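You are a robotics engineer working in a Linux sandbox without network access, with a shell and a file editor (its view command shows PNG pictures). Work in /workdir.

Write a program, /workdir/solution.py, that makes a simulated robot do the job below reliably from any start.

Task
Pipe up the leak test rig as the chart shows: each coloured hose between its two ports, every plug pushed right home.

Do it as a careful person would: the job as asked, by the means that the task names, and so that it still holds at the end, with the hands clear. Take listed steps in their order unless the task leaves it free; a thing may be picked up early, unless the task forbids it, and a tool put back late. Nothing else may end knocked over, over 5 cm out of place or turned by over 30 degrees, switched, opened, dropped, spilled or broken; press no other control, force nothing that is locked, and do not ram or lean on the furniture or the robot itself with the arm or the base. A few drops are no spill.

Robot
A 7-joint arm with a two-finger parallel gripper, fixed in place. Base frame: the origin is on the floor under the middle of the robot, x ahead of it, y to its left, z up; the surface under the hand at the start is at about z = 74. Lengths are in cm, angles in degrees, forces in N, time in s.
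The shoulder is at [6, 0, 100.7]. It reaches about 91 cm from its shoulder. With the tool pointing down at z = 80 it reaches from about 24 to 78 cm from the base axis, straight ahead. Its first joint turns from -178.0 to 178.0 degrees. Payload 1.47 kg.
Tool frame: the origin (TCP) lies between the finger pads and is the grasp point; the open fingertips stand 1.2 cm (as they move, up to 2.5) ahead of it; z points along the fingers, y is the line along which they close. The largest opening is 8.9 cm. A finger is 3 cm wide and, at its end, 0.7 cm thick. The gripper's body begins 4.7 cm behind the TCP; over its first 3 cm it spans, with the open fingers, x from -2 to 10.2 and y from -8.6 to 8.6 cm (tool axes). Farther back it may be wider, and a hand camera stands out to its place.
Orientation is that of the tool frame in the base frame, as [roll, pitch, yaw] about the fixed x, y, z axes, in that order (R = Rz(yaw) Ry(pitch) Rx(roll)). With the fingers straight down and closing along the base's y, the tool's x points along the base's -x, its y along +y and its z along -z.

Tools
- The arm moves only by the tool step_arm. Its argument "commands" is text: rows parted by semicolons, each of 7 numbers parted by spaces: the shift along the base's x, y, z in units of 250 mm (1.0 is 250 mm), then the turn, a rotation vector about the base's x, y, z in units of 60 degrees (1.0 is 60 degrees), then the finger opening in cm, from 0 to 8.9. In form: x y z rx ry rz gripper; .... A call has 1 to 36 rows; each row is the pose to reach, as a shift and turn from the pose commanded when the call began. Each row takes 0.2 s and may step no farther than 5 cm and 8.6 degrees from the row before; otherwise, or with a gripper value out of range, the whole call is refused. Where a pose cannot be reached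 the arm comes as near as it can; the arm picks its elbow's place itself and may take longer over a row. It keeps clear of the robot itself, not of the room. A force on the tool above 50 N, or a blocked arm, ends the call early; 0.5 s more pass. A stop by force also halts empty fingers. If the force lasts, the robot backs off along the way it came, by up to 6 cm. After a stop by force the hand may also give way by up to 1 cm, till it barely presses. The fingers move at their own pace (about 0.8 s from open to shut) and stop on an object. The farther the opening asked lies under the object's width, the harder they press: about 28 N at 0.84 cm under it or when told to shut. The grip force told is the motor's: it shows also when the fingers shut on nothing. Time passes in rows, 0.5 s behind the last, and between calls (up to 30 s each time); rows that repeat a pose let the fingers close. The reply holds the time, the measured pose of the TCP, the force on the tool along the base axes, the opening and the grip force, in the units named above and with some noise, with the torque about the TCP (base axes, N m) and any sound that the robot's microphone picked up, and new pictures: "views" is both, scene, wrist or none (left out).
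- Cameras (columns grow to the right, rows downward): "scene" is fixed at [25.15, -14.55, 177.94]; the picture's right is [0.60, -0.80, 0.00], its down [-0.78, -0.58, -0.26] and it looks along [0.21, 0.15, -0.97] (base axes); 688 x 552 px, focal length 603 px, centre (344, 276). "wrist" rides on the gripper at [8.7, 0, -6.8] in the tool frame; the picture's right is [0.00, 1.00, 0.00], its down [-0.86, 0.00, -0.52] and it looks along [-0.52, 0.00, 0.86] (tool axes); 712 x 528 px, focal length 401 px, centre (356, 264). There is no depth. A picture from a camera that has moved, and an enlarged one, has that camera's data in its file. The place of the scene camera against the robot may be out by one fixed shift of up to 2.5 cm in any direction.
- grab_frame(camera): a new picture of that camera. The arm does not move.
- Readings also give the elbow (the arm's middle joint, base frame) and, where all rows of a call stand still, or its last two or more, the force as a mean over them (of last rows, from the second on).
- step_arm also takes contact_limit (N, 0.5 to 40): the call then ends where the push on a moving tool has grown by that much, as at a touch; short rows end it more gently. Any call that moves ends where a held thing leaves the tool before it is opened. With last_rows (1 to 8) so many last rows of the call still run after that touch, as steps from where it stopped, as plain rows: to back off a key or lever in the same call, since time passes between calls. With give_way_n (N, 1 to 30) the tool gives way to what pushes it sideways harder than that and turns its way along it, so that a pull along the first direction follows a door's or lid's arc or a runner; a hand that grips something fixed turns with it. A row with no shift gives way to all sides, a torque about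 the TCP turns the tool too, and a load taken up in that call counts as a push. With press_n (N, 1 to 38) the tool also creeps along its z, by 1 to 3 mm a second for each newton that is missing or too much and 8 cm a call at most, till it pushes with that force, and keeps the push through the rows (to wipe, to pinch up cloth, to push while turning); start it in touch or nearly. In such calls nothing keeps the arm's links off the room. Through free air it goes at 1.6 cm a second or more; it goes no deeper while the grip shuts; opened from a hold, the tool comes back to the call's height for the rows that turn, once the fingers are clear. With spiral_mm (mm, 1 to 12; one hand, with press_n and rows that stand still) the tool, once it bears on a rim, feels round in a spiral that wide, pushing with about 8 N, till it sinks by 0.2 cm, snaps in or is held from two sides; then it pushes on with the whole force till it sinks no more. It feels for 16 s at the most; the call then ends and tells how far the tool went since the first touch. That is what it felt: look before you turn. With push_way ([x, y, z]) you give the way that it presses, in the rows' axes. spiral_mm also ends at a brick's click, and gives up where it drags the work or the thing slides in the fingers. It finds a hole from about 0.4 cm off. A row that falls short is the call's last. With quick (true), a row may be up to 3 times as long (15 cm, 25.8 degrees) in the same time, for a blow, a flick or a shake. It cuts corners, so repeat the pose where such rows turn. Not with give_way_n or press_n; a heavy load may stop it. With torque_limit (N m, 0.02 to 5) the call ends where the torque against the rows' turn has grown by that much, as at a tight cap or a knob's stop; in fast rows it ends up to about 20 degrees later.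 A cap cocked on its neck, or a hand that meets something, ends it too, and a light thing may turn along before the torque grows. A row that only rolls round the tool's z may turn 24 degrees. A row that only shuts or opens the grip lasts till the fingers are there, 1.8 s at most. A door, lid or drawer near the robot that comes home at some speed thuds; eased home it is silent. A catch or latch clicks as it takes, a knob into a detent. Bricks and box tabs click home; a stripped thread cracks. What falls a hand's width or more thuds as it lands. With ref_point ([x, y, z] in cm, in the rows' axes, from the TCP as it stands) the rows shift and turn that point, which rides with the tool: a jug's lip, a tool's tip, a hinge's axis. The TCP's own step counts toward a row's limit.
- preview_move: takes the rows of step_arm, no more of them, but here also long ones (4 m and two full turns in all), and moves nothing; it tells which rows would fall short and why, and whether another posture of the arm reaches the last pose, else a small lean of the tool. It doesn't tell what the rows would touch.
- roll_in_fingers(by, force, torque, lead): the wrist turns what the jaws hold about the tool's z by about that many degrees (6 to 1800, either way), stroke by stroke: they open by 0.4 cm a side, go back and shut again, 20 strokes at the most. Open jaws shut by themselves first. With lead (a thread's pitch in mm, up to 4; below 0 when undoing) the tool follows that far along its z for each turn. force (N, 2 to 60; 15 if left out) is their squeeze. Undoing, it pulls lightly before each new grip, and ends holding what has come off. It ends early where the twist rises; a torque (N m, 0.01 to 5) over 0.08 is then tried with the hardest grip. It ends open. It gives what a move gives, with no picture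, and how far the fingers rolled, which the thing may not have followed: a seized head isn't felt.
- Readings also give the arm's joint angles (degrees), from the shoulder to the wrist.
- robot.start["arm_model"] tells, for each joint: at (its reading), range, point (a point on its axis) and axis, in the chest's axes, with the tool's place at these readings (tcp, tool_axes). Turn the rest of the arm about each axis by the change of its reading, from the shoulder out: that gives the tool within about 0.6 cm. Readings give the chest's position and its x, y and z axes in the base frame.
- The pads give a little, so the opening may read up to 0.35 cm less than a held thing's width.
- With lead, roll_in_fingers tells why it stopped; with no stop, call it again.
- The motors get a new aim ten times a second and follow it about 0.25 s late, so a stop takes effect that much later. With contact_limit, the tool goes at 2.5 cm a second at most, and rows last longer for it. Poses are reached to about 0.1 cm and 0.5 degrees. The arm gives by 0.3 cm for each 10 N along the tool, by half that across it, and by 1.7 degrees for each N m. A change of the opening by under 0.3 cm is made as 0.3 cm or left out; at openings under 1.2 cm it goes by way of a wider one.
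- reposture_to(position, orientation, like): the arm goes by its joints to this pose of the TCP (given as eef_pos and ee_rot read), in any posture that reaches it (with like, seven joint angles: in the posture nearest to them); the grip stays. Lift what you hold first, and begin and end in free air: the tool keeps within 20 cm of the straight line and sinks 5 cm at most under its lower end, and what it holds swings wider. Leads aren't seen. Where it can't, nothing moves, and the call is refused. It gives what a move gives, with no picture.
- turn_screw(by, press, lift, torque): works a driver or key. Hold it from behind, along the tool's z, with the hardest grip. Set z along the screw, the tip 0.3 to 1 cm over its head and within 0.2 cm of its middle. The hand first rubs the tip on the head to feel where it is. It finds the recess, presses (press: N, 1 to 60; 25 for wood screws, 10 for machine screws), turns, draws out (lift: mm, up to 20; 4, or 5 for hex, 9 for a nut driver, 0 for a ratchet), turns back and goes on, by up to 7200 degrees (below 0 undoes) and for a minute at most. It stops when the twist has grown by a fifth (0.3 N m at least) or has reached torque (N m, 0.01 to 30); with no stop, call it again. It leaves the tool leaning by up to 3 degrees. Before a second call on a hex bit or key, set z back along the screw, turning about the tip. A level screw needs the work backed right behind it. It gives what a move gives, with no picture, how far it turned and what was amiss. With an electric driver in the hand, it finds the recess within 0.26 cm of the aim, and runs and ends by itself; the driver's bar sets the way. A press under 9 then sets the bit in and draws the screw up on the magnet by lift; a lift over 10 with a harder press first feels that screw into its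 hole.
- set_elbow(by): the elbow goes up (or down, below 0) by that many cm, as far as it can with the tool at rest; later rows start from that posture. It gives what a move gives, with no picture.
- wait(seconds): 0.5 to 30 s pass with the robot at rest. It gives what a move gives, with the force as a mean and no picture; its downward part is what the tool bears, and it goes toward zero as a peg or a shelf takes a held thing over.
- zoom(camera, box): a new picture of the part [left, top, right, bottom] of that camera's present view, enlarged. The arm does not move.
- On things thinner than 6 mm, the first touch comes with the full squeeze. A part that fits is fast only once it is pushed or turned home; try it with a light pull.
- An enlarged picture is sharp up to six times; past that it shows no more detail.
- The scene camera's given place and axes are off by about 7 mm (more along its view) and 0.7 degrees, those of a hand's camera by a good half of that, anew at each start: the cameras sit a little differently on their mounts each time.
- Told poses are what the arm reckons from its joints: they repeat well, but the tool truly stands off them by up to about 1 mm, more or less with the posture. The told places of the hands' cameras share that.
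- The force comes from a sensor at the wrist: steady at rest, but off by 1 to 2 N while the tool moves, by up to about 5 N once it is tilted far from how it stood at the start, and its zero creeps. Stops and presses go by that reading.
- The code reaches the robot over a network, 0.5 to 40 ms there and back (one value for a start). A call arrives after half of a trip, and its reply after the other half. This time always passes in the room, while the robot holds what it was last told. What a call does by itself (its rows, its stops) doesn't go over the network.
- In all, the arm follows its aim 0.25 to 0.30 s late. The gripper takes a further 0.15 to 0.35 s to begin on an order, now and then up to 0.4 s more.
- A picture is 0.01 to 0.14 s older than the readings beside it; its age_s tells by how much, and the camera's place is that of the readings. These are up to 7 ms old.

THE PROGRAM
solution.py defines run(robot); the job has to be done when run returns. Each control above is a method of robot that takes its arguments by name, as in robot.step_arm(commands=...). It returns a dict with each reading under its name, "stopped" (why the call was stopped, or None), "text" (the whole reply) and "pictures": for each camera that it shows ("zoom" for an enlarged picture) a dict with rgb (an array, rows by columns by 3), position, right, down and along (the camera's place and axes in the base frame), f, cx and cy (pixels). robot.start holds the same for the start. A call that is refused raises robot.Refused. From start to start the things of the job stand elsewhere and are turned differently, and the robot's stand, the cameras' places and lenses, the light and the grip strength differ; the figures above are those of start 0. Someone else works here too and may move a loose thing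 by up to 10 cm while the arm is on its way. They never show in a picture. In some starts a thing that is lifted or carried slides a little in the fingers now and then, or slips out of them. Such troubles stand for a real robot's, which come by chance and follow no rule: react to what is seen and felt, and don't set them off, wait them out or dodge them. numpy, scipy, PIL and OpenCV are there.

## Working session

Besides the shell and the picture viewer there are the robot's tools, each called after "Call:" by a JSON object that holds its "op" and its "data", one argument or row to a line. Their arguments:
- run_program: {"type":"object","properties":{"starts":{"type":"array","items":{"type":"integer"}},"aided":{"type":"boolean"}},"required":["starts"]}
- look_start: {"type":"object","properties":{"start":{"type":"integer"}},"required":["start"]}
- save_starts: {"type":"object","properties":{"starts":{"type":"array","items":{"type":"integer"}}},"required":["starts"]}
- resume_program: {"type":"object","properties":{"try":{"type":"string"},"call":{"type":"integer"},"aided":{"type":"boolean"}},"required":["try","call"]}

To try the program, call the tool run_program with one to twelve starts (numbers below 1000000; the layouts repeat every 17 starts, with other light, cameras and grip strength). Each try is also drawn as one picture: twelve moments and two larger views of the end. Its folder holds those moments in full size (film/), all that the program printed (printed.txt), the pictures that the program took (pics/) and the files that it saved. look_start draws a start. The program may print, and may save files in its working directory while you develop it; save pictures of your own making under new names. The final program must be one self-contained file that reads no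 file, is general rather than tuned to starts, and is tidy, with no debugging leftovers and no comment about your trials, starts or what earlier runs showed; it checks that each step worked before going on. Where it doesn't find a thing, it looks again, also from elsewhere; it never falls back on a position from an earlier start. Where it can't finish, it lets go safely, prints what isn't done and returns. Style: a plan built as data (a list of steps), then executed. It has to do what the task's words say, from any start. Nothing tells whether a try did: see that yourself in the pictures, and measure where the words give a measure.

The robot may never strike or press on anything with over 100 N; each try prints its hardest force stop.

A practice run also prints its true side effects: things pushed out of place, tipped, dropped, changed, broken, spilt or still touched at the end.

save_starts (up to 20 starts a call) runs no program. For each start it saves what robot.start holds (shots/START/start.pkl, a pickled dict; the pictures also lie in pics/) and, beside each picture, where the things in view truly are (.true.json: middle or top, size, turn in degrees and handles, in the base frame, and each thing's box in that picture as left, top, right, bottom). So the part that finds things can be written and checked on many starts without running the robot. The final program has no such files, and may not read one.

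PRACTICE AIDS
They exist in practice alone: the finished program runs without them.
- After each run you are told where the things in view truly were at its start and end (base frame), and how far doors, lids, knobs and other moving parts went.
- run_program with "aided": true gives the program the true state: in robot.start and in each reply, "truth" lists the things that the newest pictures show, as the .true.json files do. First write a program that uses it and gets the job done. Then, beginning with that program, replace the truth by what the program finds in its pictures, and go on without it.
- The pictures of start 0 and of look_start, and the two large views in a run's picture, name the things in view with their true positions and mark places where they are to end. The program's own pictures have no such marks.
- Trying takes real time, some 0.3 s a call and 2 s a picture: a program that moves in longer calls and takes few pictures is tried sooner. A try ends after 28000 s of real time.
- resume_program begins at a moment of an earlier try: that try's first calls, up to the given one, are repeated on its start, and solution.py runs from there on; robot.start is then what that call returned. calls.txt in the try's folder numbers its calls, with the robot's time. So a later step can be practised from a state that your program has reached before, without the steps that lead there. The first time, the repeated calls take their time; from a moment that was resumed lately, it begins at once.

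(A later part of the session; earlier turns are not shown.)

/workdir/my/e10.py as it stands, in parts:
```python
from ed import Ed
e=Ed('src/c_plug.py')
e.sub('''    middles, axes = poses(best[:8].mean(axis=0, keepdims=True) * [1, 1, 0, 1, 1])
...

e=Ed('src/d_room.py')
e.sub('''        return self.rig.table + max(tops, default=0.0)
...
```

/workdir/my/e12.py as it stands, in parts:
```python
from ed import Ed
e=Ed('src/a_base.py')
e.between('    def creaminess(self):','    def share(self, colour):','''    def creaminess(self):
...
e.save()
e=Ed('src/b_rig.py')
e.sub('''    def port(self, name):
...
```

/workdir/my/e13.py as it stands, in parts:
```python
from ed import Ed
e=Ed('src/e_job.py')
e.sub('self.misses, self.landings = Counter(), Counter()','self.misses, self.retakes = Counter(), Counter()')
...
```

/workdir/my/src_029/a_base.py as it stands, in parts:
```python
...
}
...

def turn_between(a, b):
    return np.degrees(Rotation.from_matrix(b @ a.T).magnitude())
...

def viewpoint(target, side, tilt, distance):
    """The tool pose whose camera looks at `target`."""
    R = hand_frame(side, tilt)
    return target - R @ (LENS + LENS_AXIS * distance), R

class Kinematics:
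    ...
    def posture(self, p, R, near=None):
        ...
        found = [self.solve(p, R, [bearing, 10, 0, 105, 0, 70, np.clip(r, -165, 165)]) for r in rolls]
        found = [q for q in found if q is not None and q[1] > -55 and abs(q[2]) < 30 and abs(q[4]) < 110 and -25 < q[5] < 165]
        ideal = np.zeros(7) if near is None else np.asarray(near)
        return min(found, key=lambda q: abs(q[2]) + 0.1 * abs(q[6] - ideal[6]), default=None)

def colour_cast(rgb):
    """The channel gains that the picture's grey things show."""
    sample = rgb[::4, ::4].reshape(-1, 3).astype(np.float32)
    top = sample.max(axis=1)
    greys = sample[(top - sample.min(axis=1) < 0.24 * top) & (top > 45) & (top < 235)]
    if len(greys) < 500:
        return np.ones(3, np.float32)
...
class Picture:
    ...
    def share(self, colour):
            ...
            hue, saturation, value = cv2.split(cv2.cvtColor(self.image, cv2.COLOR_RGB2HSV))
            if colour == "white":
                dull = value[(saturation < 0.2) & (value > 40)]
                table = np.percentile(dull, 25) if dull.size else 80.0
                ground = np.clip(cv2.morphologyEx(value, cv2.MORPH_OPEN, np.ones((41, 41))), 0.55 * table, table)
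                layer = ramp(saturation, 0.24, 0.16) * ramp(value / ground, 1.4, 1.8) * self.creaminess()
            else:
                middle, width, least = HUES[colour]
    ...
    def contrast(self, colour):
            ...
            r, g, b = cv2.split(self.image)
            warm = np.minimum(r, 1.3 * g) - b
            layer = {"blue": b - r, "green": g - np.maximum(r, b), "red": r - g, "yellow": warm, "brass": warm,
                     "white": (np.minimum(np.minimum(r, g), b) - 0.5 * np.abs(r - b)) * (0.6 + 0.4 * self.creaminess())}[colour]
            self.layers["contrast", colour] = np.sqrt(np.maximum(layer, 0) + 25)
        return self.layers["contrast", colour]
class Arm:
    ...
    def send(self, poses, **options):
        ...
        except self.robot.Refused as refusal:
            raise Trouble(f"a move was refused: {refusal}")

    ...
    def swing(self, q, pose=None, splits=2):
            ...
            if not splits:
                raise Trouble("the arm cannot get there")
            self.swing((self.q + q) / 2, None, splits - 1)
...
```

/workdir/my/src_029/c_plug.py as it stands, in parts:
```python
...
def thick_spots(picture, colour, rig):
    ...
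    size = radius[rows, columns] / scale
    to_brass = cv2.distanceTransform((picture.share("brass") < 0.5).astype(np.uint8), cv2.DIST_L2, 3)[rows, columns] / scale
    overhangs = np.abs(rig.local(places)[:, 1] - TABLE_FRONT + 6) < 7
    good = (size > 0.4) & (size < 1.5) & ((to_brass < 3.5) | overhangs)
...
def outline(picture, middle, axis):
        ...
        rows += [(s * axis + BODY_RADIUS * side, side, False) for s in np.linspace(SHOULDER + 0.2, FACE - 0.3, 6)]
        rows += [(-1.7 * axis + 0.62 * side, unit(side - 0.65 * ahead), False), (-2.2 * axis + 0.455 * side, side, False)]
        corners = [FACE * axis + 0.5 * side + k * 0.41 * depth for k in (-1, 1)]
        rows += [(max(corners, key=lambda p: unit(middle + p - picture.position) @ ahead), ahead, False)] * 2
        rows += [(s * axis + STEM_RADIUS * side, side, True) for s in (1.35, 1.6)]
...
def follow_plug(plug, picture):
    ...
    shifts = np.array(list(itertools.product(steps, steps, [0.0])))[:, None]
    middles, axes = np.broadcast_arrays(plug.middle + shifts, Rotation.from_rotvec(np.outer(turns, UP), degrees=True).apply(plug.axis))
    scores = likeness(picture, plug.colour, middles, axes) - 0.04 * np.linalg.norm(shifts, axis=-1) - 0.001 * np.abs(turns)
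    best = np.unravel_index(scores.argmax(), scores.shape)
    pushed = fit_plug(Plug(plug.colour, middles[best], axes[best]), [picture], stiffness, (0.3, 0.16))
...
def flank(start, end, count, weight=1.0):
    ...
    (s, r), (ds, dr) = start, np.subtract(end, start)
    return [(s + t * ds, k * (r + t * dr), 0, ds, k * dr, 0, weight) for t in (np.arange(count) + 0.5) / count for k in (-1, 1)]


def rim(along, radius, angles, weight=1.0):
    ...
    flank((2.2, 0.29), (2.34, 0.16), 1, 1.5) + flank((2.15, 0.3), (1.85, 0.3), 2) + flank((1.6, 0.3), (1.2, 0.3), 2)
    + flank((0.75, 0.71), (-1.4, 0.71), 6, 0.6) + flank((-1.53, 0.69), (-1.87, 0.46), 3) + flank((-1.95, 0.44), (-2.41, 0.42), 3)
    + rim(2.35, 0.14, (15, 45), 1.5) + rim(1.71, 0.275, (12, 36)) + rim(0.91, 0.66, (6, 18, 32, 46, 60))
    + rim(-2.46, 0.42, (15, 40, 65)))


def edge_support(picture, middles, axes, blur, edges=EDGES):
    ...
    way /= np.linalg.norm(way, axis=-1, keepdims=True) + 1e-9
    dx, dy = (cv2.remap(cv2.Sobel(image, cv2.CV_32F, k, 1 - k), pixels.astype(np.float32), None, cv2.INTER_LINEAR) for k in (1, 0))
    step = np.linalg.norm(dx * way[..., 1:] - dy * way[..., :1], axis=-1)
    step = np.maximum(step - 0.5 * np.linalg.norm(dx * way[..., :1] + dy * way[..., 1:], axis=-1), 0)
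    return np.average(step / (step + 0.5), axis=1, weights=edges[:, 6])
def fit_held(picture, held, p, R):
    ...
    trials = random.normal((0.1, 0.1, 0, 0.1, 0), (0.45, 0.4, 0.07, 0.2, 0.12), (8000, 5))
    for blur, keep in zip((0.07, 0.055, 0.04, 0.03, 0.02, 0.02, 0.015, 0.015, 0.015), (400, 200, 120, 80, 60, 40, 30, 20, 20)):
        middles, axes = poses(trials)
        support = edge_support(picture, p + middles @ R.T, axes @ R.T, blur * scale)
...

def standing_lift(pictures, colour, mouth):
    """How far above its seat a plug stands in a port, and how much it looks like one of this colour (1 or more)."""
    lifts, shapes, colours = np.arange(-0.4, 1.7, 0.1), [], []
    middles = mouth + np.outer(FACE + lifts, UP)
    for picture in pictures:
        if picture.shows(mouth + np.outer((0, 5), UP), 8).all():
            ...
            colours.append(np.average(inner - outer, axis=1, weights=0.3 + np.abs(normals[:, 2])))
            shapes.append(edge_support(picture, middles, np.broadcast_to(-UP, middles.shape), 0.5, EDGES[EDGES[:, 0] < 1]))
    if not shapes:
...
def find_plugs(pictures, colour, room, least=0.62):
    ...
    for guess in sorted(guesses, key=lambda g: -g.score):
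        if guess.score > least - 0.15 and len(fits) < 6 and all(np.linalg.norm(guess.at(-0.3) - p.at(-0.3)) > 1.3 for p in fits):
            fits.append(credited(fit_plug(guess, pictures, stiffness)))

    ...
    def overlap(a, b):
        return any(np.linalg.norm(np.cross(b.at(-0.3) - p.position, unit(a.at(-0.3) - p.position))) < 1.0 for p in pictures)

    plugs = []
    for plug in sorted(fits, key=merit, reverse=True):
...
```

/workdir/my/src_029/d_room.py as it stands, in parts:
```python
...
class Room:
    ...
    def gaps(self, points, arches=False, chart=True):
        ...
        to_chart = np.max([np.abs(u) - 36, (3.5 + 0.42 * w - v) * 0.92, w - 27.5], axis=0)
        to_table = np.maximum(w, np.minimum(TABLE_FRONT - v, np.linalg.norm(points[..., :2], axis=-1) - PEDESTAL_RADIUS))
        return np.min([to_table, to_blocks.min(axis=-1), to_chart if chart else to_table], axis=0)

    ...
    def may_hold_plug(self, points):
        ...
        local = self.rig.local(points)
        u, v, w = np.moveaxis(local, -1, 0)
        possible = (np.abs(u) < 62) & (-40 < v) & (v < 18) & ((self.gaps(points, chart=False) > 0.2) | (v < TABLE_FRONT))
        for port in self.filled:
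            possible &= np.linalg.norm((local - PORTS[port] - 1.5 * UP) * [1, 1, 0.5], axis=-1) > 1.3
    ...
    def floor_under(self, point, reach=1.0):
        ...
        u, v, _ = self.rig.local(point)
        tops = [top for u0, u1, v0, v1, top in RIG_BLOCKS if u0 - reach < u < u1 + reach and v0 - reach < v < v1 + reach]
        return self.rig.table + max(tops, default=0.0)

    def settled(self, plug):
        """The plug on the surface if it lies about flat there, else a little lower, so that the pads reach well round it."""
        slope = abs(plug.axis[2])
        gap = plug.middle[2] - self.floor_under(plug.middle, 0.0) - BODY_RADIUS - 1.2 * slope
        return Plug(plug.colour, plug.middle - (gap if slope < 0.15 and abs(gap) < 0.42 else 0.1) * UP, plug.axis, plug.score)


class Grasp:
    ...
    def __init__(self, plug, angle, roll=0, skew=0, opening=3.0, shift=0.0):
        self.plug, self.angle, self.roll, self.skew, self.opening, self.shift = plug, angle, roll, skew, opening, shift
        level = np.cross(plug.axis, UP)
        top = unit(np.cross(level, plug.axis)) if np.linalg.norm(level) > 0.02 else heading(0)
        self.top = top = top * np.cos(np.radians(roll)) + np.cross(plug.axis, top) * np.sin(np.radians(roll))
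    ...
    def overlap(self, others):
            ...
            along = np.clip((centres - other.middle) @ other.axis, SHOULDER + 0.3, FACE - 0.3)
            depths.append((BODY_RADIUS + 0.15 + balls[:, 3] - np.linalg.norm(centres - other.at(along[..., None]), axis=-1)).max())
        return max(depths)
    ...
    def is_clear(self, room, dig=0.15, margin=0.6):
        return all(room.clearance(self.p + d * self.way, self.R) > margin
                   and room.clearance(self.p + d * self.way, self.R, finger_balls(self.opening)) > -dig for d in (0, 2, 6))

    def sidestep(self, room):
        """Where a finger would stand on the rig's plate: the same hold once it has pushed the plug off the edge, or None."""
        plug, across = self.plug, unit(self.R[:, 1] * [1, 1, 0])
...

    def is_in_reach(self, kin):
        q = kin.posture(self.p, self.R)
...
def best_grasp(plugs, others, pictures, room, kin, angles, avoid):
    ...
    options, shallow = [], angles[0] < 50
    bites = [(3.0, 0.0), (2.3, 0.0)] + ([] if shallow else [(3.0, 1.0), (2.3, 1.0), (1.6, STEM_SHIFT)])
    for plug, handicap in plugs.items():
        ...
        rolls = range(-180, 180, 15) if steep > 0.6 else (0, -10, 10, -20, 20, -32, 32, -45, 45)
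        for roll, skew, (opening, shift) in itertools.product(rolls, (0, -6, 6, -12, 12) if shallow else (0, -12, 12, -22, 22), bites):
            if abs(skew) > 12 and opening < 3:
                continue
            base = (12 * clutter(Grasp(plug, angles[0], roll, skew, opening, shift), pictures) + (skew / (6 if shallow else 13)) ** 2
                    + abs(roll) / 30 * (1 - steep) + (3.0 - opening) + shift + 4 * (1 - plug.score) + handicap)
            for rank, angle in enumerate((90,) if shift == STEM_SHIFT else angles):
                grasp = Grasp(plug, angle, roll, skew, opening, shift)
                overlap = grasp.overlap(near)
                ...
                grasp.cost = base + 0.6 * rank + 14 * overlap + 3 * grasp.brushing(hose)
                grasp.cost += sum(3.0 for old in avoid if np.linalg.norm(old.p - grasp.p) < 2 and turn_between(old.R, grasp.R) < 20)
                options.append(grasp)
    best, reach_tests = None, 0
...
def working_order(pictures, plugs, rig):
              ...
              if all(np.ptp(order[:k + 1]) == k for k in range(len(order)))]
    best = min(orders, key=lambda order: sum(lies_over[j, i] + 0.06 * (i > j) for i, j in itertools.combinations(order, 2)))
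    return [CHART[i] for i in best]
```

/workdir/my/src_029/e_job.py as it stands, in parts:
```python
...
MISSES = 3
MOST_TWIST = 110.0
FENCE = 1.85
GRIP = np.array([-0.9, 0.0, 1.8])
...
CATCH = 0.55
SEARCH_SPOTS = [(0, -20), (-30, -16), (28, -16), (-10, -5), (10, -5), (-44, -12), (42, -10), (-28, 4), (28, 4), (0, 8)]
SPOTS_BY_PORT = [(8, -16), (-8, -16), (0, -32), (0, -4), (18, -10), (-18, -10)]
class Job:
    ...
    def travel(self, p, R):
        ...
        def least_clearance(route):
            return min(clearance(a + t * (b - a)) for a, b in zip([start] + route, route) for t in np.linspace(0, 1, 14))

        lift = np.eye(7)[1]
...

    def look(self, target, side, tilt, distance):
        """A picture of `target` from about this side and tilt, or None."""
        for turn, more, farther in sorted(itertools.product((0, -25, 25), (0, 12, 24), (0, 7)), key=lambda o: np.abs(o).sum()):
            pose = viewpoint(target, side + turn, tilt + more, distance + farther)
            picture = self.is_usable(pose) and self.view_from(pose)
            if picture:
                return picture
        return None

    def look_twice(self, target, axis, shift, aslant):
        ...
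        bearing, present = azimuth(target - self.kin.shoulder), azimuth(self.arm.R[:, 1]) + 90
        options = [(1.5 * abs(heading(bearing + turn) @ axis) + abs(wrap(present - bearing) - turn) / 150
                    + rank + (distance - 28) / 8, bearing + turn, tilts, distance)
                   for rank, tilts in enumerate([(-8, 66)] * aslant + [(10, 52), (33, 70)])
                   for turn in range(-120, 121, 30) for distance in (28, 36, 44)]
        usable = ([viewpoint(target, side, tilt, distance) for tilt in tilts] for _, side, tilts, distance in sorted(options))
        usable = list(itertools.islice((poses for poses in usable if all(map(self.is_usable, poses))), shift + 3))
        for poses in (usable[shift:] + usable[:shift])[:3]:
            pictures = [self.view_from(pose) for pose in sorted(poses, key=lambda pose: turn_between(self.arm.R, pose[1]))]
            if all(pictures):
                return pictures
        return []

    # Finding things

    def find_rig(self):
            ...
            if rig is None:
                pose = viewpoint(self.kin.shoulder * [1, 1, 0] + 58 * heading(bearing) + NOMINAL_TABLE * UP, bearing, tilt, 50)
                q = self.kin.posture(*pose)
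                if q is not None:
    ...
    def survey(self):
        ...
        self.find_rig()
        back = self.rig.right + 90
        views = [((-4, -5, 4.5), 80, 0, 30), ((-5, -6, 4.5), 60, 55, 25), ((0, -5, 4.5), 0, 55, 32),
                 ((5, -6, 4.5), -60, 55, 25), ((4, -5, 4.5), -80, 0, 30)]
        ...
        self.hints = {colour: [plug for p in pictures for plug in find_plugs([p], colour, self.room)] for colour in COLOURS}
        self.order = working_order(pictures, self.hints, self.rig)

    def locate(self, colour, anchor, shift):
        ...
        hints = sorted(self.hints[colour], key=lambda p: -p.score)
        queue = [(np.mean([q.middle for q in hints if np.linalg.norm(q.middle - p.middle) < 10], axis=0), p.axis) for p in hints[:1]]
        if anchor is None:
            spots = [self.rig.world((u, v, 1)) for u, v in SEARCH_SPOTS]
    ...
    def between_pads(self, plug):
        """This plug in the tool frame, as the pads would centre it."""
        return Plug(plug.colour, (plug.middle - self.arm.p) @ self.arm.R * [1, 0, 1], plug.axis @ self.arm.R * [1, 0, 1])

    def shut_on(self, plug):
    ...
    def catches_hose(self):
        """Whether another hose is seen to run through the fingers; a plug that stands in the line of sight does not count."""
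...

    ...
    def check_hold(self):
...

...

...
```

```bash
cd /workdir; cat > my/e14.py <<'E'
from ed import Ed
e=Ed('src/a_base.py')
e.sub('''        found = [q for q in found if q is not None and q[1] > -55 and abs(q[2]) < 30 and abs(q[4]) < 110 and -25 < q[5] < 165]
''','''        found = [q for q in found
                 if q is not None and q[1] > -55 and abs(q[2]) < 30 and abs(q[4]) < 110 and -25 < q[5] < 165]
''')
e.sub('''            warm = np.minimum(r, 1.3 * g) - b
            layer = {"blue": b - r, "green": g - np.maximum(r, b), "red": r - g, "yellow": warm, "brass": warm,
                     "white": (np.minimum(np.minimum(r, g), b) - 0.5 * np.abs(r - b)) * (0.6 + 0.4 * self.creaminess())}[colour]
''','''            if colour == "white":
                layer = (self.image.min(axis=2) - 0.5 * np.abs(r - b)) * (0.6 + 0.4 * self.creaminess())
            else:
                warm = np.minimum(r, 1.3 * g) - b
                layer = {"blue": b - r, "green": g - np.maximum(r, b), "red": r - g}.get(colour, warm)
''')
e.sub('''    sample = rgb[::4, ::4].reshape(-1, 3).astype(np.float32)
    top = sample.max(axis=1)
    greys = sample[(top - sample.min(axis=1) < 0.24 * top) & (top > 45) & (top < 235)]
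''','''    pixels = rgb[::4, ::4].reshape(-1, 3).astype(np.float32)
    top = pixels.max(axis=1)
    greys = pixels[(top - pixels.min(axis=1) < 0.24 * top) & (top > 45) & (top < 235)]
''')
e.sub('''def turn_between(a, b):''','''def distance(a, b):
    return np.linalg.norm(np.subtract(a, b), axis=-1)


def turn_between(a, b):''')
e.sub('''def viewpoint(target, side, tilt, distance):''','''def viewpoint(target, side, tilt, away):''')
e.sub('LENS_AXIS * distance','LENS_AXIS * away')
e.sub('raise Trouble(f"a move was refused: {refusal}")','raise Trouble(f"a move was refused: {refusal}") from None')
e.sub('raise Trouble("the arm cannot get there")','raise Trouble("the arm cannot get there") from None')
e.save()

e=Ed('src/c_plug.py')
e.sub('''    to_brass = cv2.distanceTransform((picture.share("brass") < 0.5).astype(np.uint8), cv2.DIST_L2, 3)[rows, columns] / scale
''','''    not_brass = (picture.share("brass") < 0.5).astype(np.uint8)
    to_brass = cv2.distanceTransform(not_brass, cv2.DIST_L2, 3)[rows, columns] / scale
''')
e.sub('''        rows += [(-1.7 * axis + 0.62 * side, unit(side - 0.65 * ahead), False), (-2.2 * axis + 0.455 * side, side, False)]
''','''        rows += [(-1.7 * axis + 0.62 * side, unit(side - 0.65 * ahead), False),
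                 (-2.2 * axis + 0.455 * side, side, False)]
''')
e.sub('''    middles, axes = np.broadcast_arrays(plug.middle + shifts, Rotation.from_rotvec(np.outer(turns, UP), degrees=True).apply(plug.axis))
    scores = likeness(picture, plug.colour, middles, axes) - 0.04 * np.linalg.norm(shifts, axis=-1) - 0.001 * np.abs(turns)
''','''    turned = Rotation.from_rotvec(np.outer(turns, UP), degrees=True).apply(plug.axis)
    middles, axes = np.broadcast_arrays(plug.middle + shifts, turned)
    scores = likeness(picture, plug.colour, middles, axes)
    scores = scores - 0.04 * np.linalg.norm(shifts, axis=-1) - 0.001 * np.abs(turns)
''')
e.sub('''    return [(s + t * ds, k * (r + t * dr), 0, ds, k * dr, 0, weight) for t in (np.arange(count) + 0.5) / count for k in (-1, 1)]
''','''    return [(s + t * ds, k * (r + t * dr), 0, ds, k * dr, 0, weight)
            for t in (np.arange(count) + 0.5) / count for k in (-1, 1)]
''')
e.sub('''    + flank((0.75, 0.71), (-1.4, 0.71), 6, 0.6) + flank((-1.53, 0.69), (-1.87, 0.46), 3) + flank((-1.95, 0.44), (-2.41, 0.42), 3)
    + rim(2.35, 0.14, (15, 45), 1.5) + rim(1.71, 0.275, (12, 36)) + rim(0.91, 0.66, (6, 18, 32, 46, 60))
    + rim(-2.46, 0.42, (15, 40, 65)))
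''','''    + flank((0.75, 0.71), (-1.4, 0.71), 6, 0.6) + flank((-1.53, 0.69), (-1.87, 0.46), 3)
    + flank((-1.95, 0.44), (-2.41, 0.42), 3) + rim(2.35, 0.14, (15, 45), 1.5) + rim(1.71, 0.275, (12, 36))
    + rim(0.91, 0.66, (6, 18, 32, 46, 60)) + rim(-2.46, 0.42, (15, 40, 65)))
''')
e.sub('''    dx, dy = (cv2.remap(cv2.Sobel(image, cv2.CV_32F, k, 1 - k), pixels.astype(np.float32), None, cv2.INTER_LINEAR) for k in (1, 0))
''','''    dx, dy = (cv2.remap(cv2.Sobel(image, cv2.CV_32F, k, 1 - k), pixels.astype(np.float32), None, cv2.INTER_LINEAR)
              for k in (1, 0))
''')
e.sub('''    for blur, keep in zip((0.07, 0.055, 0.04, 0.03, 0.02, 0.02, 0.015, 0.015, 0.015), (400, 200, 120, 80, 60, 40, 30, 20, 20)):
''','''    blurs = (0.07, 0.055, 0.04, 0.03, 0.02, 0.02, 0.015, 0.015, 0.015)
    for blur, keep in zip(blurs, (400, 200, 120, 80, 60, 40, 30, 20, 20)):
''')
e.sub('''    middles = mouth + np.outer(FACE + lifts, UP)
''','''    middles, above_stem = mouth + np.outer(FACE + lifts, UP), EDGES[EDGES[:, 0] < 1]
''')
e.sub('0.5, EDGES[EDGES[:, 0] < 1]))','0.5, above_stem))')
e.sub('''        if guess.score > least - 0.15 and len(fits) < 6 and all(np.linalg.norm(guess.at(-0.3) - p.at(-0.3)) > 1.3 for p in fits):
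''','''        is_new = all(distance(guess.at(-0.3), fit.at(-0.3)) > 1.3 for fit in fits)
        if is_new and guess.score > least - 0.15 and len(fits) < 6:
''')
e.sub('''        return any(np.linalg.norm(np.cross(b.at(-0.3) - p.position, unit(a.at(-0.3) - p.position))) < 1.0 for p in pictures)
''','''        return any(np.linalg.norm(np.cross(b.at(-0.3) - p.position, unit(a.at(-0.3) - p.position))) < 1.0
                   for p in pictures)
''')
e.save()

e=Ed('src/d_room.py')
e.sub('''        to_table = np.maximum(w, np.minimum(TABLE_FRONT - v, np.linalg.norm(points[..., :2], axis=-1) - PEDESTAL_RADIUS))
''','''        to_pedestal = np.linalg.norm(points[..., :2], axis=-1) - PEDESTAL_RADIUS
        to_table = np.maximum(w, np.minimum(TABLE_FRONT - v, to_pedestal))
''')
e.sub('''        u, v, w = np.moveaxis(local, -1, 0)
        possible = (np.abs(u) < 62) & (-40 < v) & (v < 18) & ((self.gaps(points, chart=False) > 0.2) | (v < TABLE_FRONT))
''','''        u, v, _ = np.moveaxis(local, -1, 0)
        possible = (np.abs(u) < 62) & (-40 < v) & (v < 18)
        possible &= (self.gaps(points, chart=False) > 0.2) | (v < TABLE_FRONT)
''')
e.sub('''        tops = [top for u0, u1, v0, v1, top in RIG_BLOCKS if u0 - reach < u < u1 + reach and v0 - reach < v < v1 + reach]
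''','''        tops = [top for u0, u1, v0, v1, top in RIG_BLOCKS
                if u0 - reach < u < u1 + reach and v0 - reach < v < v1 + reach]
''')
e.sub('''"""The plug on the surface if it lies about flat there, else a little lower, so that the pads reach well round it."""''','''"""The plug on the surface if it lies about flat there, else a little lower, for the pads to reach round it."""''')
e.sub('''        return Plug(plug.colour, plug.middle - (gap if slope < 0.15 and abs(gap) < 0.42 else 0.1) * UP, plug.axis, plug.score)
''','''        drop = gap if slope < 0.15 and abs(gap) < 0.42 else 0.1
        return Plug(plug.colour, plug.middle - drop * UP, plug.axis, plug.score)
''')
e.sub('''(BODY_RADIUS + 0.15 + balls[:, 3] - np.linalg.norm(centres - other.at(along[..., None]), axis=-1)).max())''','''(BODY_RADIUS + 0.15 + balls[:, 3] - distance(centres, other.at(along[..., None]))).max())''')
e.sub('''        return all(room.clearance(self.p + d * self.way, self.R) > margin
                   and room.clearance(self.p + d * self.way, self.R, finger_balls(self.opening)) > -dig for d in (0, 2, 6))
''','''        return all(room.clearance(p, self.R) > margin and room.clearance(p, self.R, finger_balls(self.opening)) > -dig
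                   for p in self.p + np.outer((0, 2, 6), self.way))
''')
e.sub('''"""Where a finger would stand on the rig's plate: the same hold once it has pushed the plug off the edge, or None."""''','''"""Where a finger would stand on the rig's plate: this hold once it has pushed the plug off it, or None."""''')
e.sub('''        for roll, skew, (opening, shift) in itertools.product(rolls, (0, -6, 6, -12, 12) if shallow else (0, -12, 12, -22, 22), bites):
''','''        for roll, skew, (opening, shift) in itertools.product(rolls, skews, bites):
''')
e.sub('''    bites = [(3.0, 0.0)''','''    skews = (0, -6, 6, -12, 12) if shallow else (0, -12, 12, -22, 22)
    bites = [(3.0, 0.0)''')
e.sub('''            base = (12 * clutter(Grasp(plug, angles[0], roll, skew, opening, shift), pictures) + (skew / (6 if shallow else 13)) ** 2
                    + abs(roll) / 30 * (1 - steep) + (3.0 - opening) + shift + 4 * (1 - plug.score) + handicap)
''','''            base = (12 * clutter(Grasp(plug, angles[0], roll, skew, opening, shift), pictures)
                    + (skew / (6 if shallow else 13)) ** 2 + abs(roll) / 30 * (1 - steep)
                    + (3.0 - opening) + shift + 4 * (1 - plug.score) + handicap)
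''')
e.sub('''                grasp.cost += sum(3.0 for old in avoid if np.linalg.norm(old.p - grasp.p) < 2 and turn_between(old.R, grasp.R) < 20)
''','''                grasp.cost += 3 * sum(map(grasp.is_like, avoid))
''')
e.sub('''    def is_in_reach(self, kin):''','''    def is_like(self, other):
        return bool(distance(other.p, self.p) < 2 and turn_between(other.R, self.R) < 20)

    def is_in_reach(self, kin):''')
e.sub('''opening, shift
        level = np.cross''','''opening, shift
        self.cost = 0.0
        level = np.cross''')
e.sub('''        self.plug, self.angle, self.roll, self.skew, self.opening, self.shift = plug, angle, roll, skew, opening, shift
''','''        self.plug, self.angle, self.roll, self.skew, self.opening, self.shift = plug, angle, roll, skew, opening, shift
''')
e.sub('''    best = min(orders, key=lambda order: sum(lies_over[j, i] + 0.06 * (i > j) for i, j in itertools.combinations(order, 2)))
    return [CHART[i] for i in best]
''','''    costs = [sum(lies_over[j, i] + 0.06 * (i > j) for i, j in itertools.combinations(order, 2)) for order in orders]
    return [CHART[i] for i in orders[np.argmin(costs)]]
''')
e.save()

e=Ed('src/e_job.py')
e.sub('''            return min(clearance(a + t * (b - a)) for a, b in zip([start] + route, route) for t in np.linspace(0, 1, 14))
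''','''            return min(clearance(q) for a, b in zip([start] + route, route) for q in np.linspace(a, b, 14))
''')
e.sub('''    def look(self, target, side, tilt, distance):
        """A picture of `target` from about this side and tilt, or None."""
        for turn, more, farther in sorted(itertools.product((0, -25, 25), (0, 12, 24), (0, 7)), key=lambda o: np.abs(o).sum()):
            pose = viewpoint(target, side + turn, tilt + more, distance + farther)
            picture = self.is_usable(pose) and self.view_from(pose)
            if picture:
                return picture
        return None
''','''    def look(self, views):
        """A picture for each (spot, side, tilt, distance) in the rig's frame, from as near that view as can be."""
        changes = sorted(itertools.product((0, -25, 25), (0, 12, 24), (0, 7)), key=lambda change: np.abs(change).sum())
        pictures = []
        for spot, side, tilt, away in views:
            poses = (viewpoint(self.rig.world(spot), self.rig.right + side + turn, tilt + more, away + farther)
                     for turn, more, farther in changes)
            pictures += itertools.islice(filter(None, map(self.view_from, filter(self.is_usable, poses))), 1)
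        return pictures
''')
e.between('''        options = [(1.5 * abs(heading(bearing + turn) @ axis)''','''    # Finding things''','''        options = [(1.5 * abs(heading(bearing + turn) @ axis) + abs(wrap(present - bearing) - turn) / 150
                    + rank + (away - 28) / 8, bearing + turn, tilts, away)
                   for rank, tilts in enumerate([(-8, 66)] * aslant + [(10, 52), (33, 70)])
                   for turn in range(-120, 121, 30) for away in (28, 36, 44)]
        pairs = ([viewpoint(target, side, tilt, away) for tilt in tilts] for _, side, tilts, away in sorted(options))
        usable = list(itertools.islice((poses for poses in pairs if all(map(self.is_usable, poses))), shift + 3))
        for poses in (usable[shift:] + usable[:shift])[:3]:
            poses.sort(key=lambda pose: turn_between(self.arm.R, pose[1]))
            pictures = [self.view_from(pose) for pose in poses]
            if all(pictures):
                return pictures
        return []

''')
e.sub('''                pose = viewpoint(self.kin.shoulder * [1, 1, 0] + 58 * heading(bearing) + NOMINAL_TABLE * UP, bearing, tilt, 50)
''','''                target = self.kin.shoulder * [1, 1, 0] + 58 * heading(bearing) + NOMINAL_TABLE * UP
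                pose = viewpoint(target, bearing, tilt, 50)
''')
e.between('''        back = self.rig.right + 90
''','''        self.order = working_order''','''        self.rig, self.arm.mount = calibrate(self.rig, self.look(VIEWS_OF_PORTS))
        self.room = Room(self.rig)
        pictures = self.look(VIEWS_OF_HOSES)
        for colour in COLOURS:
            self.hints[colour] = [plug for picture in pictures for plug in find_plugs([picture], colour, self.room)]
''')
e.sub('''SEARCH_SPOTS = [''','''# Views in the rig's frame: the spot looked at, the camera's side, the hand's tilt and the distance.
VIEWS_OF_PORTS = [((-4, -5, 4.5), 170, 0, 30), ((-5, -6, 4.5), 150, 55, 25), ((0, -5, 4.5), 90, 55, 32),
                  ((5, -6, 4.5), 30, 55, 25), ((4, -5, 4.5), 10, 0, 30)]
VIEWS_OF_HOSES = [((28, -13, 0), 65, 45, 42), ((-32, -13, 0), 115, 45, 42)]
VIEWS_OF_PLUGS = [((7, -5, 6), -35, -20, 34), ((0, -5, 6), 90, 62, 30), ((-7, -5, 6), 215, -20, 34)]
# Where to look for a loose plug: anywhere on the table, or beside the port that holds its hose.
SEARCH_SPOTS = [''')
e.sub('''        queue = [(np.mean([q.middle for q in hints if np.linalg.norm(q.middle - p.middle) < 10], axis=0), p.axis) for p in hints[:1]]
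''','''        queue = [(np.mean([q.middle for q in hints if distance(q.middle, p.middle) < 10], axis=0), p.axis)
                 for p in hints[:1]]
''')
e.sub('''        return Plug(plug.colour, (plug.middle - self.arm.p) @ self.arm.R * [1, 0, 1], plug.axis @ self.arm.R * [1, 0, 1])
''','''        flattened = self.arm.R * [1, 0, 1]
        return Plug(plug.colour, (plug.middle - self.arm.p) @ flattened, plug.axis @ flattened)
''')
e.sub('''"""Whether another hose is seen to run through the fingers; a plug that stands in the line of sight does not count."""''','''"""Whether another hose is seen to run through the fingers; a plug in the line of sight does not count."""''')
e.sub('''        return any((sample(picture.share(other), picture.project(slot)).max(axis=1) > 0.5).mean() > 0.7 for other in others)
''','''        pixels = picture.project(slot)
        return any((sample(picture.share(other), pixels).max(axis=1) > 0.5).mean() > 0.7 for other in others)
''')
e.sub('''            self.hints[plug.colour] = [Plug(plug.colour, plug.middle * [1, 1, 0] + (self.rig.table + 1) * UP, plug.axis, 1.0)]
''','''            self.hints[plug.colour] = [Plug(plug.colour, np.r_[plug.middle[:2], self.rig.table + 1], plug.axis, 1.0)]
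''')
e.sub('''                    effort = 0.25 * effort + 0.7 * abs(np.linalg.norm(outward) - 17) + 0.3 * twist + 99 * (twist > MOST_TWIST)
''','''                    effort = 0.25 * effort + 0.7 * abs(np.linalg.norm(outward) - 17) + 0.3 * twist
                    effort += 99 * (twist > MOST_TWIST)
''')
e.sub('''"""A place fit for a shallow grasp, or None; its hose would draw the plug back from any but one close beside it."""''','''"""A place fit for a shallow grasp, so near that the hose does not draw the plug back; or None."""''')
e.sub('''        height = 3.5 + max(self.room.floor_under(plug.middle + t * (before - plug.middle), 4.0) for t in np.linspace(0, 1, 9))
''','''        height = 3.5 + max(self.room.floor_under(point, 4.0) for point in np.linspace(plug.middle, before, 9))
''')
e.sub('''"""Leans back to a shallow grasp on a plug just set down; the loosened fingers fence it in. Returns whether it stayed."""''','''"""Leans back to a shallow grasp on a plug just set down, with loosened fingers; returns whether it stayed."""''')
e.sub('''        stages = [Grasp(place, angle) for angle in (105, 90, 75, 60, 48, 36) if angle < self.held_angle() - 5 or angle == 36]
''','''        angles = [angle for angle in (105, 90, 75, 60, 48) if angle < self.held_angle() - 5] + [36]
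        stages = [Grasp(place, angle) for angle in angles]
''')
e.sub('''        grasps = sorted((Grasp(self.held_plug(), angle, opening=FENCE) for angle in SHALLOW_ANGLES), key=lambda g: turn_between(g.R, arm.R))
''','''        grasps = [Grasp(self.held_plug(), angle, opening=FENCE) for angle in SHALLOW_ANGLES]
        grasps.sort(key=lambda g: turn_between(g.R, arm.R))
''')
e.sub('''        grasps = (Grasp(Plug(plug.colour, rig.world((u, TABLE_FRONT + back, 0.65)), heading(rig.right + way)), angle, 0, skew, 6.0)
                  for back, skew, angle, way in itertools.product((3, 5, 7), (0, -25, 25), (90, 105, 75, 120, 60, 45), (90, -90)))
''','''        spots = [rig.world((u, TABLE_FRONT + back, 0.65)) for back in (3, 5, 7)]
        options = itertools.product(spots, (0, -25, 25), (90, 105, 75, 120, 60, 45), (90, -90))
        grasps = (Grasp(Plug(plug.colour, spot, heading(rig.right + way)), angle, 0, skew, 6.0)
                  for spot, skew, angle, way in options)
''')
e.sub('''        arm.glide(GRIP, self.reachable(arm.p + 5 * UP, arm.R), self.reachable(goal, upright), self.reachable(goal - 3 * UP, upright), step=2.0)
''','''        poses = (arm.p + 5 * UP, arm.R), (goal, upright), (goal - 3 * UP, upright)
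        arm.glide(GRIP, *[self.reachable(*pose) for pose in poses], step=2.0)
''')
e.sub('''        height = max(self.rig.table + (25 if self.room.gaps(clear, arches=True) < 6 and self.room.filled else 14) - clear[2], 5)
''','''        among_hoses = self.room.filled and self.room.gaps(clear, arches=True) < 6
        height = max(self.rig.table + (25 if among_hoses else 14) - clear[2], 5)
''')
e.sub('''        others = plugs + [p for c in COLOURS if c != colour and self.hints[c] for p in find_plugs(pictures, c, self.room)]
        handicaps = {p: 0.0 if anchor else min(min(self.leans(port, 38, self.sense_of(p, plugs)).values()), 9.0) for p in plugs}
''','''        others = plugs + [p for c in COLOURS if c != colour and self.hints[c]
                          for p in find_plugs(pictures, c, self.room)]
        handicaps = {p: 0.0 if anchor else min(*self.leans(port, 38, self.sense_of(p, plugs)).values(), 9.0)
                     for p in plugs}
''')
e.sub('''"""How awkward it is for the hand to lean each way at this port: to the right for sense 1, to the left for -1."""''','''"""How awkward it is for the hand to lean each way at this port: to the right for sense 1, left for -1."""''')
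e.sub('''            costs[turn] = (abs(lean + 5) / 40 + 3 * squeeze + 1.5 * self.room.crowding(port, turn)
                           + 99 * (q is None or abs(q[6]) > 165) + 5 * sum(abs(wrap(2 * (turn - bad))) < 70 for bad in self.bad_leans[port]))
''','''            setbacks = sum(abs(wrap(2 * (turn - bad))) < 70 for bad in self.bad_leans[port])
            costs[turn] = (abs(lean + 5) / 40 + 3 * squeeze + 1.5 * self.room.crowding(port, turn)
                           + 99 * (q is None or abs(q[6]) > 165) + 5 * setbacks)
''')
e.sub('''        before, after = min(itertools.product(taking, setting),
                            key=lambda pair: taking[pair[0]] + setting[pair[1]] + abs(wrap(pair[1] - pair[0] - turn)) / 20)
''','''        costs = {(a, b): taking[a] + setting[b] + abs(wrap(b - a - turn)) / 20 for a in taking for b in setting}
        before, after = min(costs, key=costs.get)
''')
e.sub('''        aloft, down = [(0.9 * a, -20, HOIST), (u + 6 * sense, -19, 38)], [(u + 6 * sense, -19, 26), (u + 4 * sense, -16, 9)]
''','''        aloft = [(0.9 * a, -20, HOIST), (u + 6 * sense, -19, 38)]
        down = [(u + 6 * sense, -19, 26), (u + 4 * sense, -16, 9)]
''')
e.sub('''            begin, end = (90 + wrap(azimuth(np.subtract(spot, PORTS[anchor])) - 90) for spot in (rig.local(self.arm.p), PORTS[port]))
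''','''            begin, end = (90 + wrap(azimuth(np.subtract(spot, PORTS[anchor])) - 90)
                          for spot in (rig.local(self.arm.p), PORTS[port]))
''')
e.sub('''"""Places for the pinch, with tool axes, that rock the plug about its stem in a widening spiral round `slant`."""''','''"""Places for the pinch, with tool axes, that rock the plug about its stem in a spiral round `slant`."""''')
e.sub('''        views = [((7, -5, 6), -35, -20, 34), ((0, -5, 6), 90, 62, 30), ((-7, -5, 6), 215, -20, 34)]
        pictures = [self.look(self.rig.world(spot), self.rig.right + side, tilt, distance) for spot, side, tilt, distance in views]
''','''        pictures = self.look(VIEWS_OF_PLUGS)
''')
e.sub('standing_lift([p for p in pictures if p], colour','standing_lift(pictures, colour')
e.sub('''            self.line_up(mouth, side)
            if self.dab''','''            self.line_up(mouth, side)
            if self.dab''')
e.sub('''        self.measure_hold()
        arm.move(self.upright_pose''','''        if self.measure_hold() and self.held_angle() > MOST_PIVOT:
            raise Trouble("the plug has turned too far in the fingers")
        arm.move(self.upright_pose''')
e.sub('''MOST_TWIST = 110.0
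''','''MOST_TWIST, MOST_PIVOT = 110.0, 62.0
''')
e.save()
E
PYTHONPATH=. python3 my/e14.py && for f in src/*.py; do awk -v f=$(basename $f) 'length>120{print f":"NR": "$0}' $f; done; cat t14.py; grep -h "< measure_hold" runs/029_*/trace.txt | grep -o "ang[0-9.]*" | sed 's/ang//' | sort -n | tail -25 | tr '\n' ' '
```

```text
exec(open('fake.py').read())
def take(g): job.hover(g,9); job.arm.move((g.p+2*g.way,g.R)); job.grip(g); job.arm.move((job.arm.p+8*g.way,job.arm.R))
for c in S.COLOURS:
    plugs=S.find_plugs(pics,c,job.room)
    if not plugs: continue
    port=[f for k,f,b in S.CHART if k==c][0]; back=[b for k,f,b in S.CHART if k==c][0]
    t=time.time(); g=job.choose_grasp(plugs,pics,port,None); print(c,g.angle,g.roll,g.skew,g.opening,round(g.cost,1),round(time.time()-t,1))
    job.senses[c]=job.sense_of(g.plug,plugs); take(g)
    if g.angle>50: print(' regrip',job.regrip(job.set_down(None)),job.held_angle())
    lean=job.lean_for(port,job.held_angle(),job.senses[c]); job.lay_free_end(c,port,lean); job.bring(port,None,lean); print(' lean',lean)
    job.room.filled={port}; job.let_go(S.UP); lean=job.take_back(c,port,port); print(' back',lean); job.lay_free_end(c,port,lean); job.bring(port,None,lean)
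    job.room.filled={port}; job.let_go(S.UP)
    p=S.Plug(c,rig.world((S.PORTS[port][0]+5,-20,.75)),S.heading(rig.right+60),1.0); take(S.Grasp(p,90))
    t=time.time(); pl=job.set_down(port); print(' put',rig.local(pl.middle).round(1),S.wrap(S.azimuth(pl.axis)-r).round(),job.regrip(pl),round(time.time()-t,1))
    lean=job.lean_for(back,32,1,-1); job.bring(back,port,lean); print(' lean',lean); job.let_go(S.UP); job.room.filled=set()
42.9 42.9 43.1 43.2 43.3 43.3 43.5 43.6 44.1 44.2 44.2 44.9 45.1 45.4 45.9 46.1 46.8 47.2 48.2 48.3 49.3 68.1 70.6 74.7 74.9 
```

```bash
cd /workdir; python3 - <<'E'
import ast,glob
for f in sorted(glob.glob('src/*.py')):
    s=open(f).read(); t=ast.parse(s); reps=[]
    for n in ast.walk(t):
        if isinstance(n,ast.Call) and ast.unparse(n.func)=='np.linalg.norm' and isinstance(n.args[0],ast.BinOp) and isinstance(n.args[0].op,ast.Sub):
            kw=[ast.unparse(k) for k in n.keywords]
            a=ast.get_source_segment(s,n.args[0].left); b=ast.get_source_segment(s,n.args[0].right)
            reps.append((ast.get_source_segment(s,n),f'distance({a}, {b})',kw))
    for o,nw,kw in reps:
        print(f[4],o,'->',nw)
        s=s.replace(o,nw)
    open(f,'w').write(s)
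E
grep -n "distance" src/*.py | grep -v "distance(" 
```

```text
a np.linalg.norm(self.p - chunk[-1][0]) -> distance(self.p, chunk[-1][0])
a np.linalg.norm(p - p0) -> distance(p, p0)
b np.linalg.norm(picture.on_level(rings, rig.table + 4.5)[:, None, :2] - rig.world(model)[:, :2], axis=2) -> distance(picture.on_level(rings, rig.table + 4.5)[:, None, :2], rig.world(model)[:, :2])
c np.linalg.norm(dx * way[..., 1:] - dy * way[..., :1], axis=-1) -> distance(dx * way[..., 1:], dy * way[..., :1])
c np.linalg.norm(trial.middle - picture.position) -> distance(trial.middle, picture.position)
c np.linalg.norm(pixels[i] - other) -> distance(pixels[i], other)
d np.linalg.norm(plug.middle - picture.position) -> distance(plug.middle, picture.position)
d np.linalg.norm(grid - plug.middle, axis=1) -> distance(grid, plug.middle)
d np.linalg.norm(point - self.rig.port(port) - FACE * UP) -> distance(point - self.rig.port(port), FACE * UP)
d np.linalg.norm(centres - self.plug.middle, axis=-1) -> distance(centres, self.plug.middle)
d np.linalg.norm(other.middle - plug.middle) -> distance(other.middle, plug.middle)
e np.linalg.norm(self.arm.p - p) -> distance(self.arm.p, p)
e np.linalg.norm(self.arm.p - grasp.p) -> distance(self.arm.p, grasp.p)
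e np.linalg.norm(nearer.at(PINCH) - plug.at(PINCH)) -> distance(nearer.at(PINCH), plug.at(PINCH))
e np.linalg.norm(spot - here) -> distance(spot, here)
e np.linalg.norm(self.held_plug().middle - place.middle) -> distance(self.held_plug().middle, place.middle)
e np.linalg.norm(spot - hints[0].middle) -> distance(spot, hints[0].middle)
e np.linalg.norm(p.middle - self.rig.port(anchor)) -> distance(p.middle, self.rig.port(anchor))
e np.linalg.norm(lead.middle - other) -> distance(lead.middle, other)
e np.linalg.norm(others - spot, axis=1) -> distance(others, spot)
src/c_plug.py:37:    radius = cv2.GaussianBlur(cv2.distanceTransform(mask, cv2.DIST_L2, 5), (0, 0), 1.2)
src/c_plug.py:44:    to_brass = cv2.distanceTransform(not_brass, cv2.DIST_L2, 3)[rows, columns] / scale
src/d_room.py:140:        bend = np.clip(0.4 + balls[:, 3] - hose.query(centres, distance_upper_bound=7)[0], 0, 2)
src/e_job.py:14:# Views in the rig's frame: the spot looked at, the camera's side, the hand's tilt and the distance.
src/e_job.py:79:        """A picture for each (spot, side, tilt, distance) in the rig's frame, from as near that view as can be."""
```

```bash
cd /workdir; cat > my/e15.py <<'E'
from ed import Ed
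Ed('src/c_plug.py').sub('distance(dx * way[..., 1:], dy * way[..., :1])','np.linalg.norm(dx * way[..., 1:] - dy * way[..., :1], axis=-1)').save()
Ed('src/d_room.py').sub('distance(point - self.rig.port(port), FACE * UP)','distance(point, self.rig.port(port) + FACE * UP)').save()
Ed('src/b_rig.py').sub('''        gaps = distance(picture.on_level(rings, rig.table + 4.5)[:, None, :2], rig.world(model)[:, :2])
''','''        gaps = distance(picture.on_level(rings, rig.table + 4.5)[:, None, :2], rig.world(model)[:, :2])
''').save()
E
PYTHONPATH=. python3 my/e15.py; for f in src/*.py; do awk -v f=$(basename $f) 'length>120{print f":"NR": "$0}' $f; done; cat load.py fake.py; time python3 t14.py runs/026_start0 2>&1 | tail -32
```

```text
import glob,sys,types
def load():
    m=types.ModuleType('sol'); sys.modules['sol']=m
    exec(compile(''.join(open(f).read() for f in sorted(glob.glob('/workdir/src/*.py'))),'sol','exec'),m.__dict__); return m
"""offline smoke test with a kinematic stand-in robot"""
import sys,pickle,numpy as np,time,sheet
from load import load; S=load()
from scipy.spatial.transform import Rotation as Ro
run=sys.argv[1]; st=pickle.load(open(f"shots/{int(run.split('start')[1])%17}/start.pkl",'rb'))
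class Fake:
    class Refused(Exception): pass
    def __init__(s): s.start=st; s.r=dict(st); s.r['stopped']=None; s.kin=S.Kinematics(st); s.n=0
    def put(s,p,R,q=None):
        q=q if q is not None else s.kin.solve(p,R,s.r['joint angles'])
        if q is None: print('   unreachable',np.round(rig.local(p),1),round(np.linalg.norm(s.kin.wrist(p,R)),1),np.round(s.r['joint angles']),round(S.azimuth(R[:,2])-rig.right),round(R[2,2],2)); q=s.kin.posture(p,R); q=s.r['joint angles'] if q is None else q
        s.r.update({'eef_pos':p,'ee_rot':Ro.from_matrix(R).as_euler('xyz',degrees=True),'joint angles':q})
    def step_arm(s,commands,**k):
        p,R=np.array(s.r['eef_pos']),Ro.from_euler('xyz',s.r['ee_rot'],degrees=True).as_matrix()
        for row in commands.split(';'):
            x=np.array(row.split(),float); s.put(p+25*x[:3],Ro.from_rotvec(60*x[3:6],degrees=True).as_matrix()@R); s.r['opening']=max(x[6],1.48)
        return dict(s.r)
    def reposture_to(s,position,orientation,like):
        s.put(np.array(position),Ro.from_euler('xyz',orientation,degrees=True).as_matrix(),np.array(like)); return dict(s.r)
o,r,m=pickle.load(open(run+'/rig.pkl','rb')); rig=S.Rig(o,r)
S.Job.measure_hold=lambda *a:True; S.Job.catches_hose=lambda *a:False
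job=S.Job(Fake()); job.rig,job.room=rig,S.Room(rig)
L=sheet.read(run); pairs=[i for i in range(len(L)-1) if 'locate' in L[i]['tag'] and 'locate' in L[i+1]['tag'] and 'locate' not in L[i-1]['tag']]
pics=[S.Picture(L[i],m) for i in(pairs[0],pairs[0]+1)]
blue 30 0 0 3.0 3.2 0.6
 lean 180
 back 180
 put [  6.  -20.    0.8] -15.0 True 0.5
 lean 0
yellow 75 -10 0 3.0 4.0 1.0
 regrip True 36.0001541590079
 lean 0
 back 180
 put [ 12.  -23.    0.8] -30.0 True 0.4
 lean 0
green 75 0 0 2.3 4.4 2.0
 regrip True 35.99971249994781
 lean 180
 back 180
 put [ 27.  -23.    0.8] -30.0 True 0.2
 lean 0
real	0m15.430s
user	0m13.131s
sys	0m0.524s
```

```bash
cd /workdir; cat > my/smoke2.py <<'E'
import sys; sys.argv=['x','runs/026_start0']
exec(open('fake.py').read())
import itertools
it=itertools.cycle([L[i] for i in range(5)])
Fake.grab_frame=lambda s,camera:{'pictures':{'wrist':next(it)}}
print(len(job.look(S.VIEWS_OF_PORTS)),len(job.look(S.VIEWS_OF_HOSES)),len(job.look(S.VIEWS_OF_PLUGS)))
print(len(job.look_twice(rig.world((0,-20,1)),S.heading(0),0,True)))
it=iter(L); job.survey(); print(job.order,job.rig.origin,o)
job.room.filled={'AIR'}; job.check_ports(True); print(job.room.filled)
p=S.Plug('red',rig.world((8,-33,-3)),[0,0,-1],1.0); print(job.haul_in(p,'OPEN'))
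job.stand_clear()
E
PYTHONPATH=. python3 my/smoke2.py; cat src/*.py > solution.py; rm -rf my/src_030; cp -r src my/src_030; python3 -c "import solution"
```

```text
Traceback (most recent call last):
  File "/workdir/my/smoke2.py", line 2, in <module>
    exec(open('fake.py').read())
    ~~~~^^^^^^^^^^^^^^^^^^^^^^^^
  File "<string>", line 2, in <module>
  File "/workdir/sheet.py", line 1, in <module>
    import sys,pickle,cv2,numpy as np
ModuleNotFoundError: No module named 'cv2'
```

```bash
cd /workdir; PYTHONPATH=.:$PYTHONPATH python3 my/smoke2.py
```

```text
4 2 2
2
[('blue', 'AIR', 'IN'), ('red', 'OPEN', 'A'), ('yellow', 'SHUT', 'B'), ('green', 'SENSE', 'C'), ('white', 'FILL', 'D')] [55.48959514 -2.11453844 74.03413792] [55.48959514 -2.11453844 74.03413792]
set()
True
```

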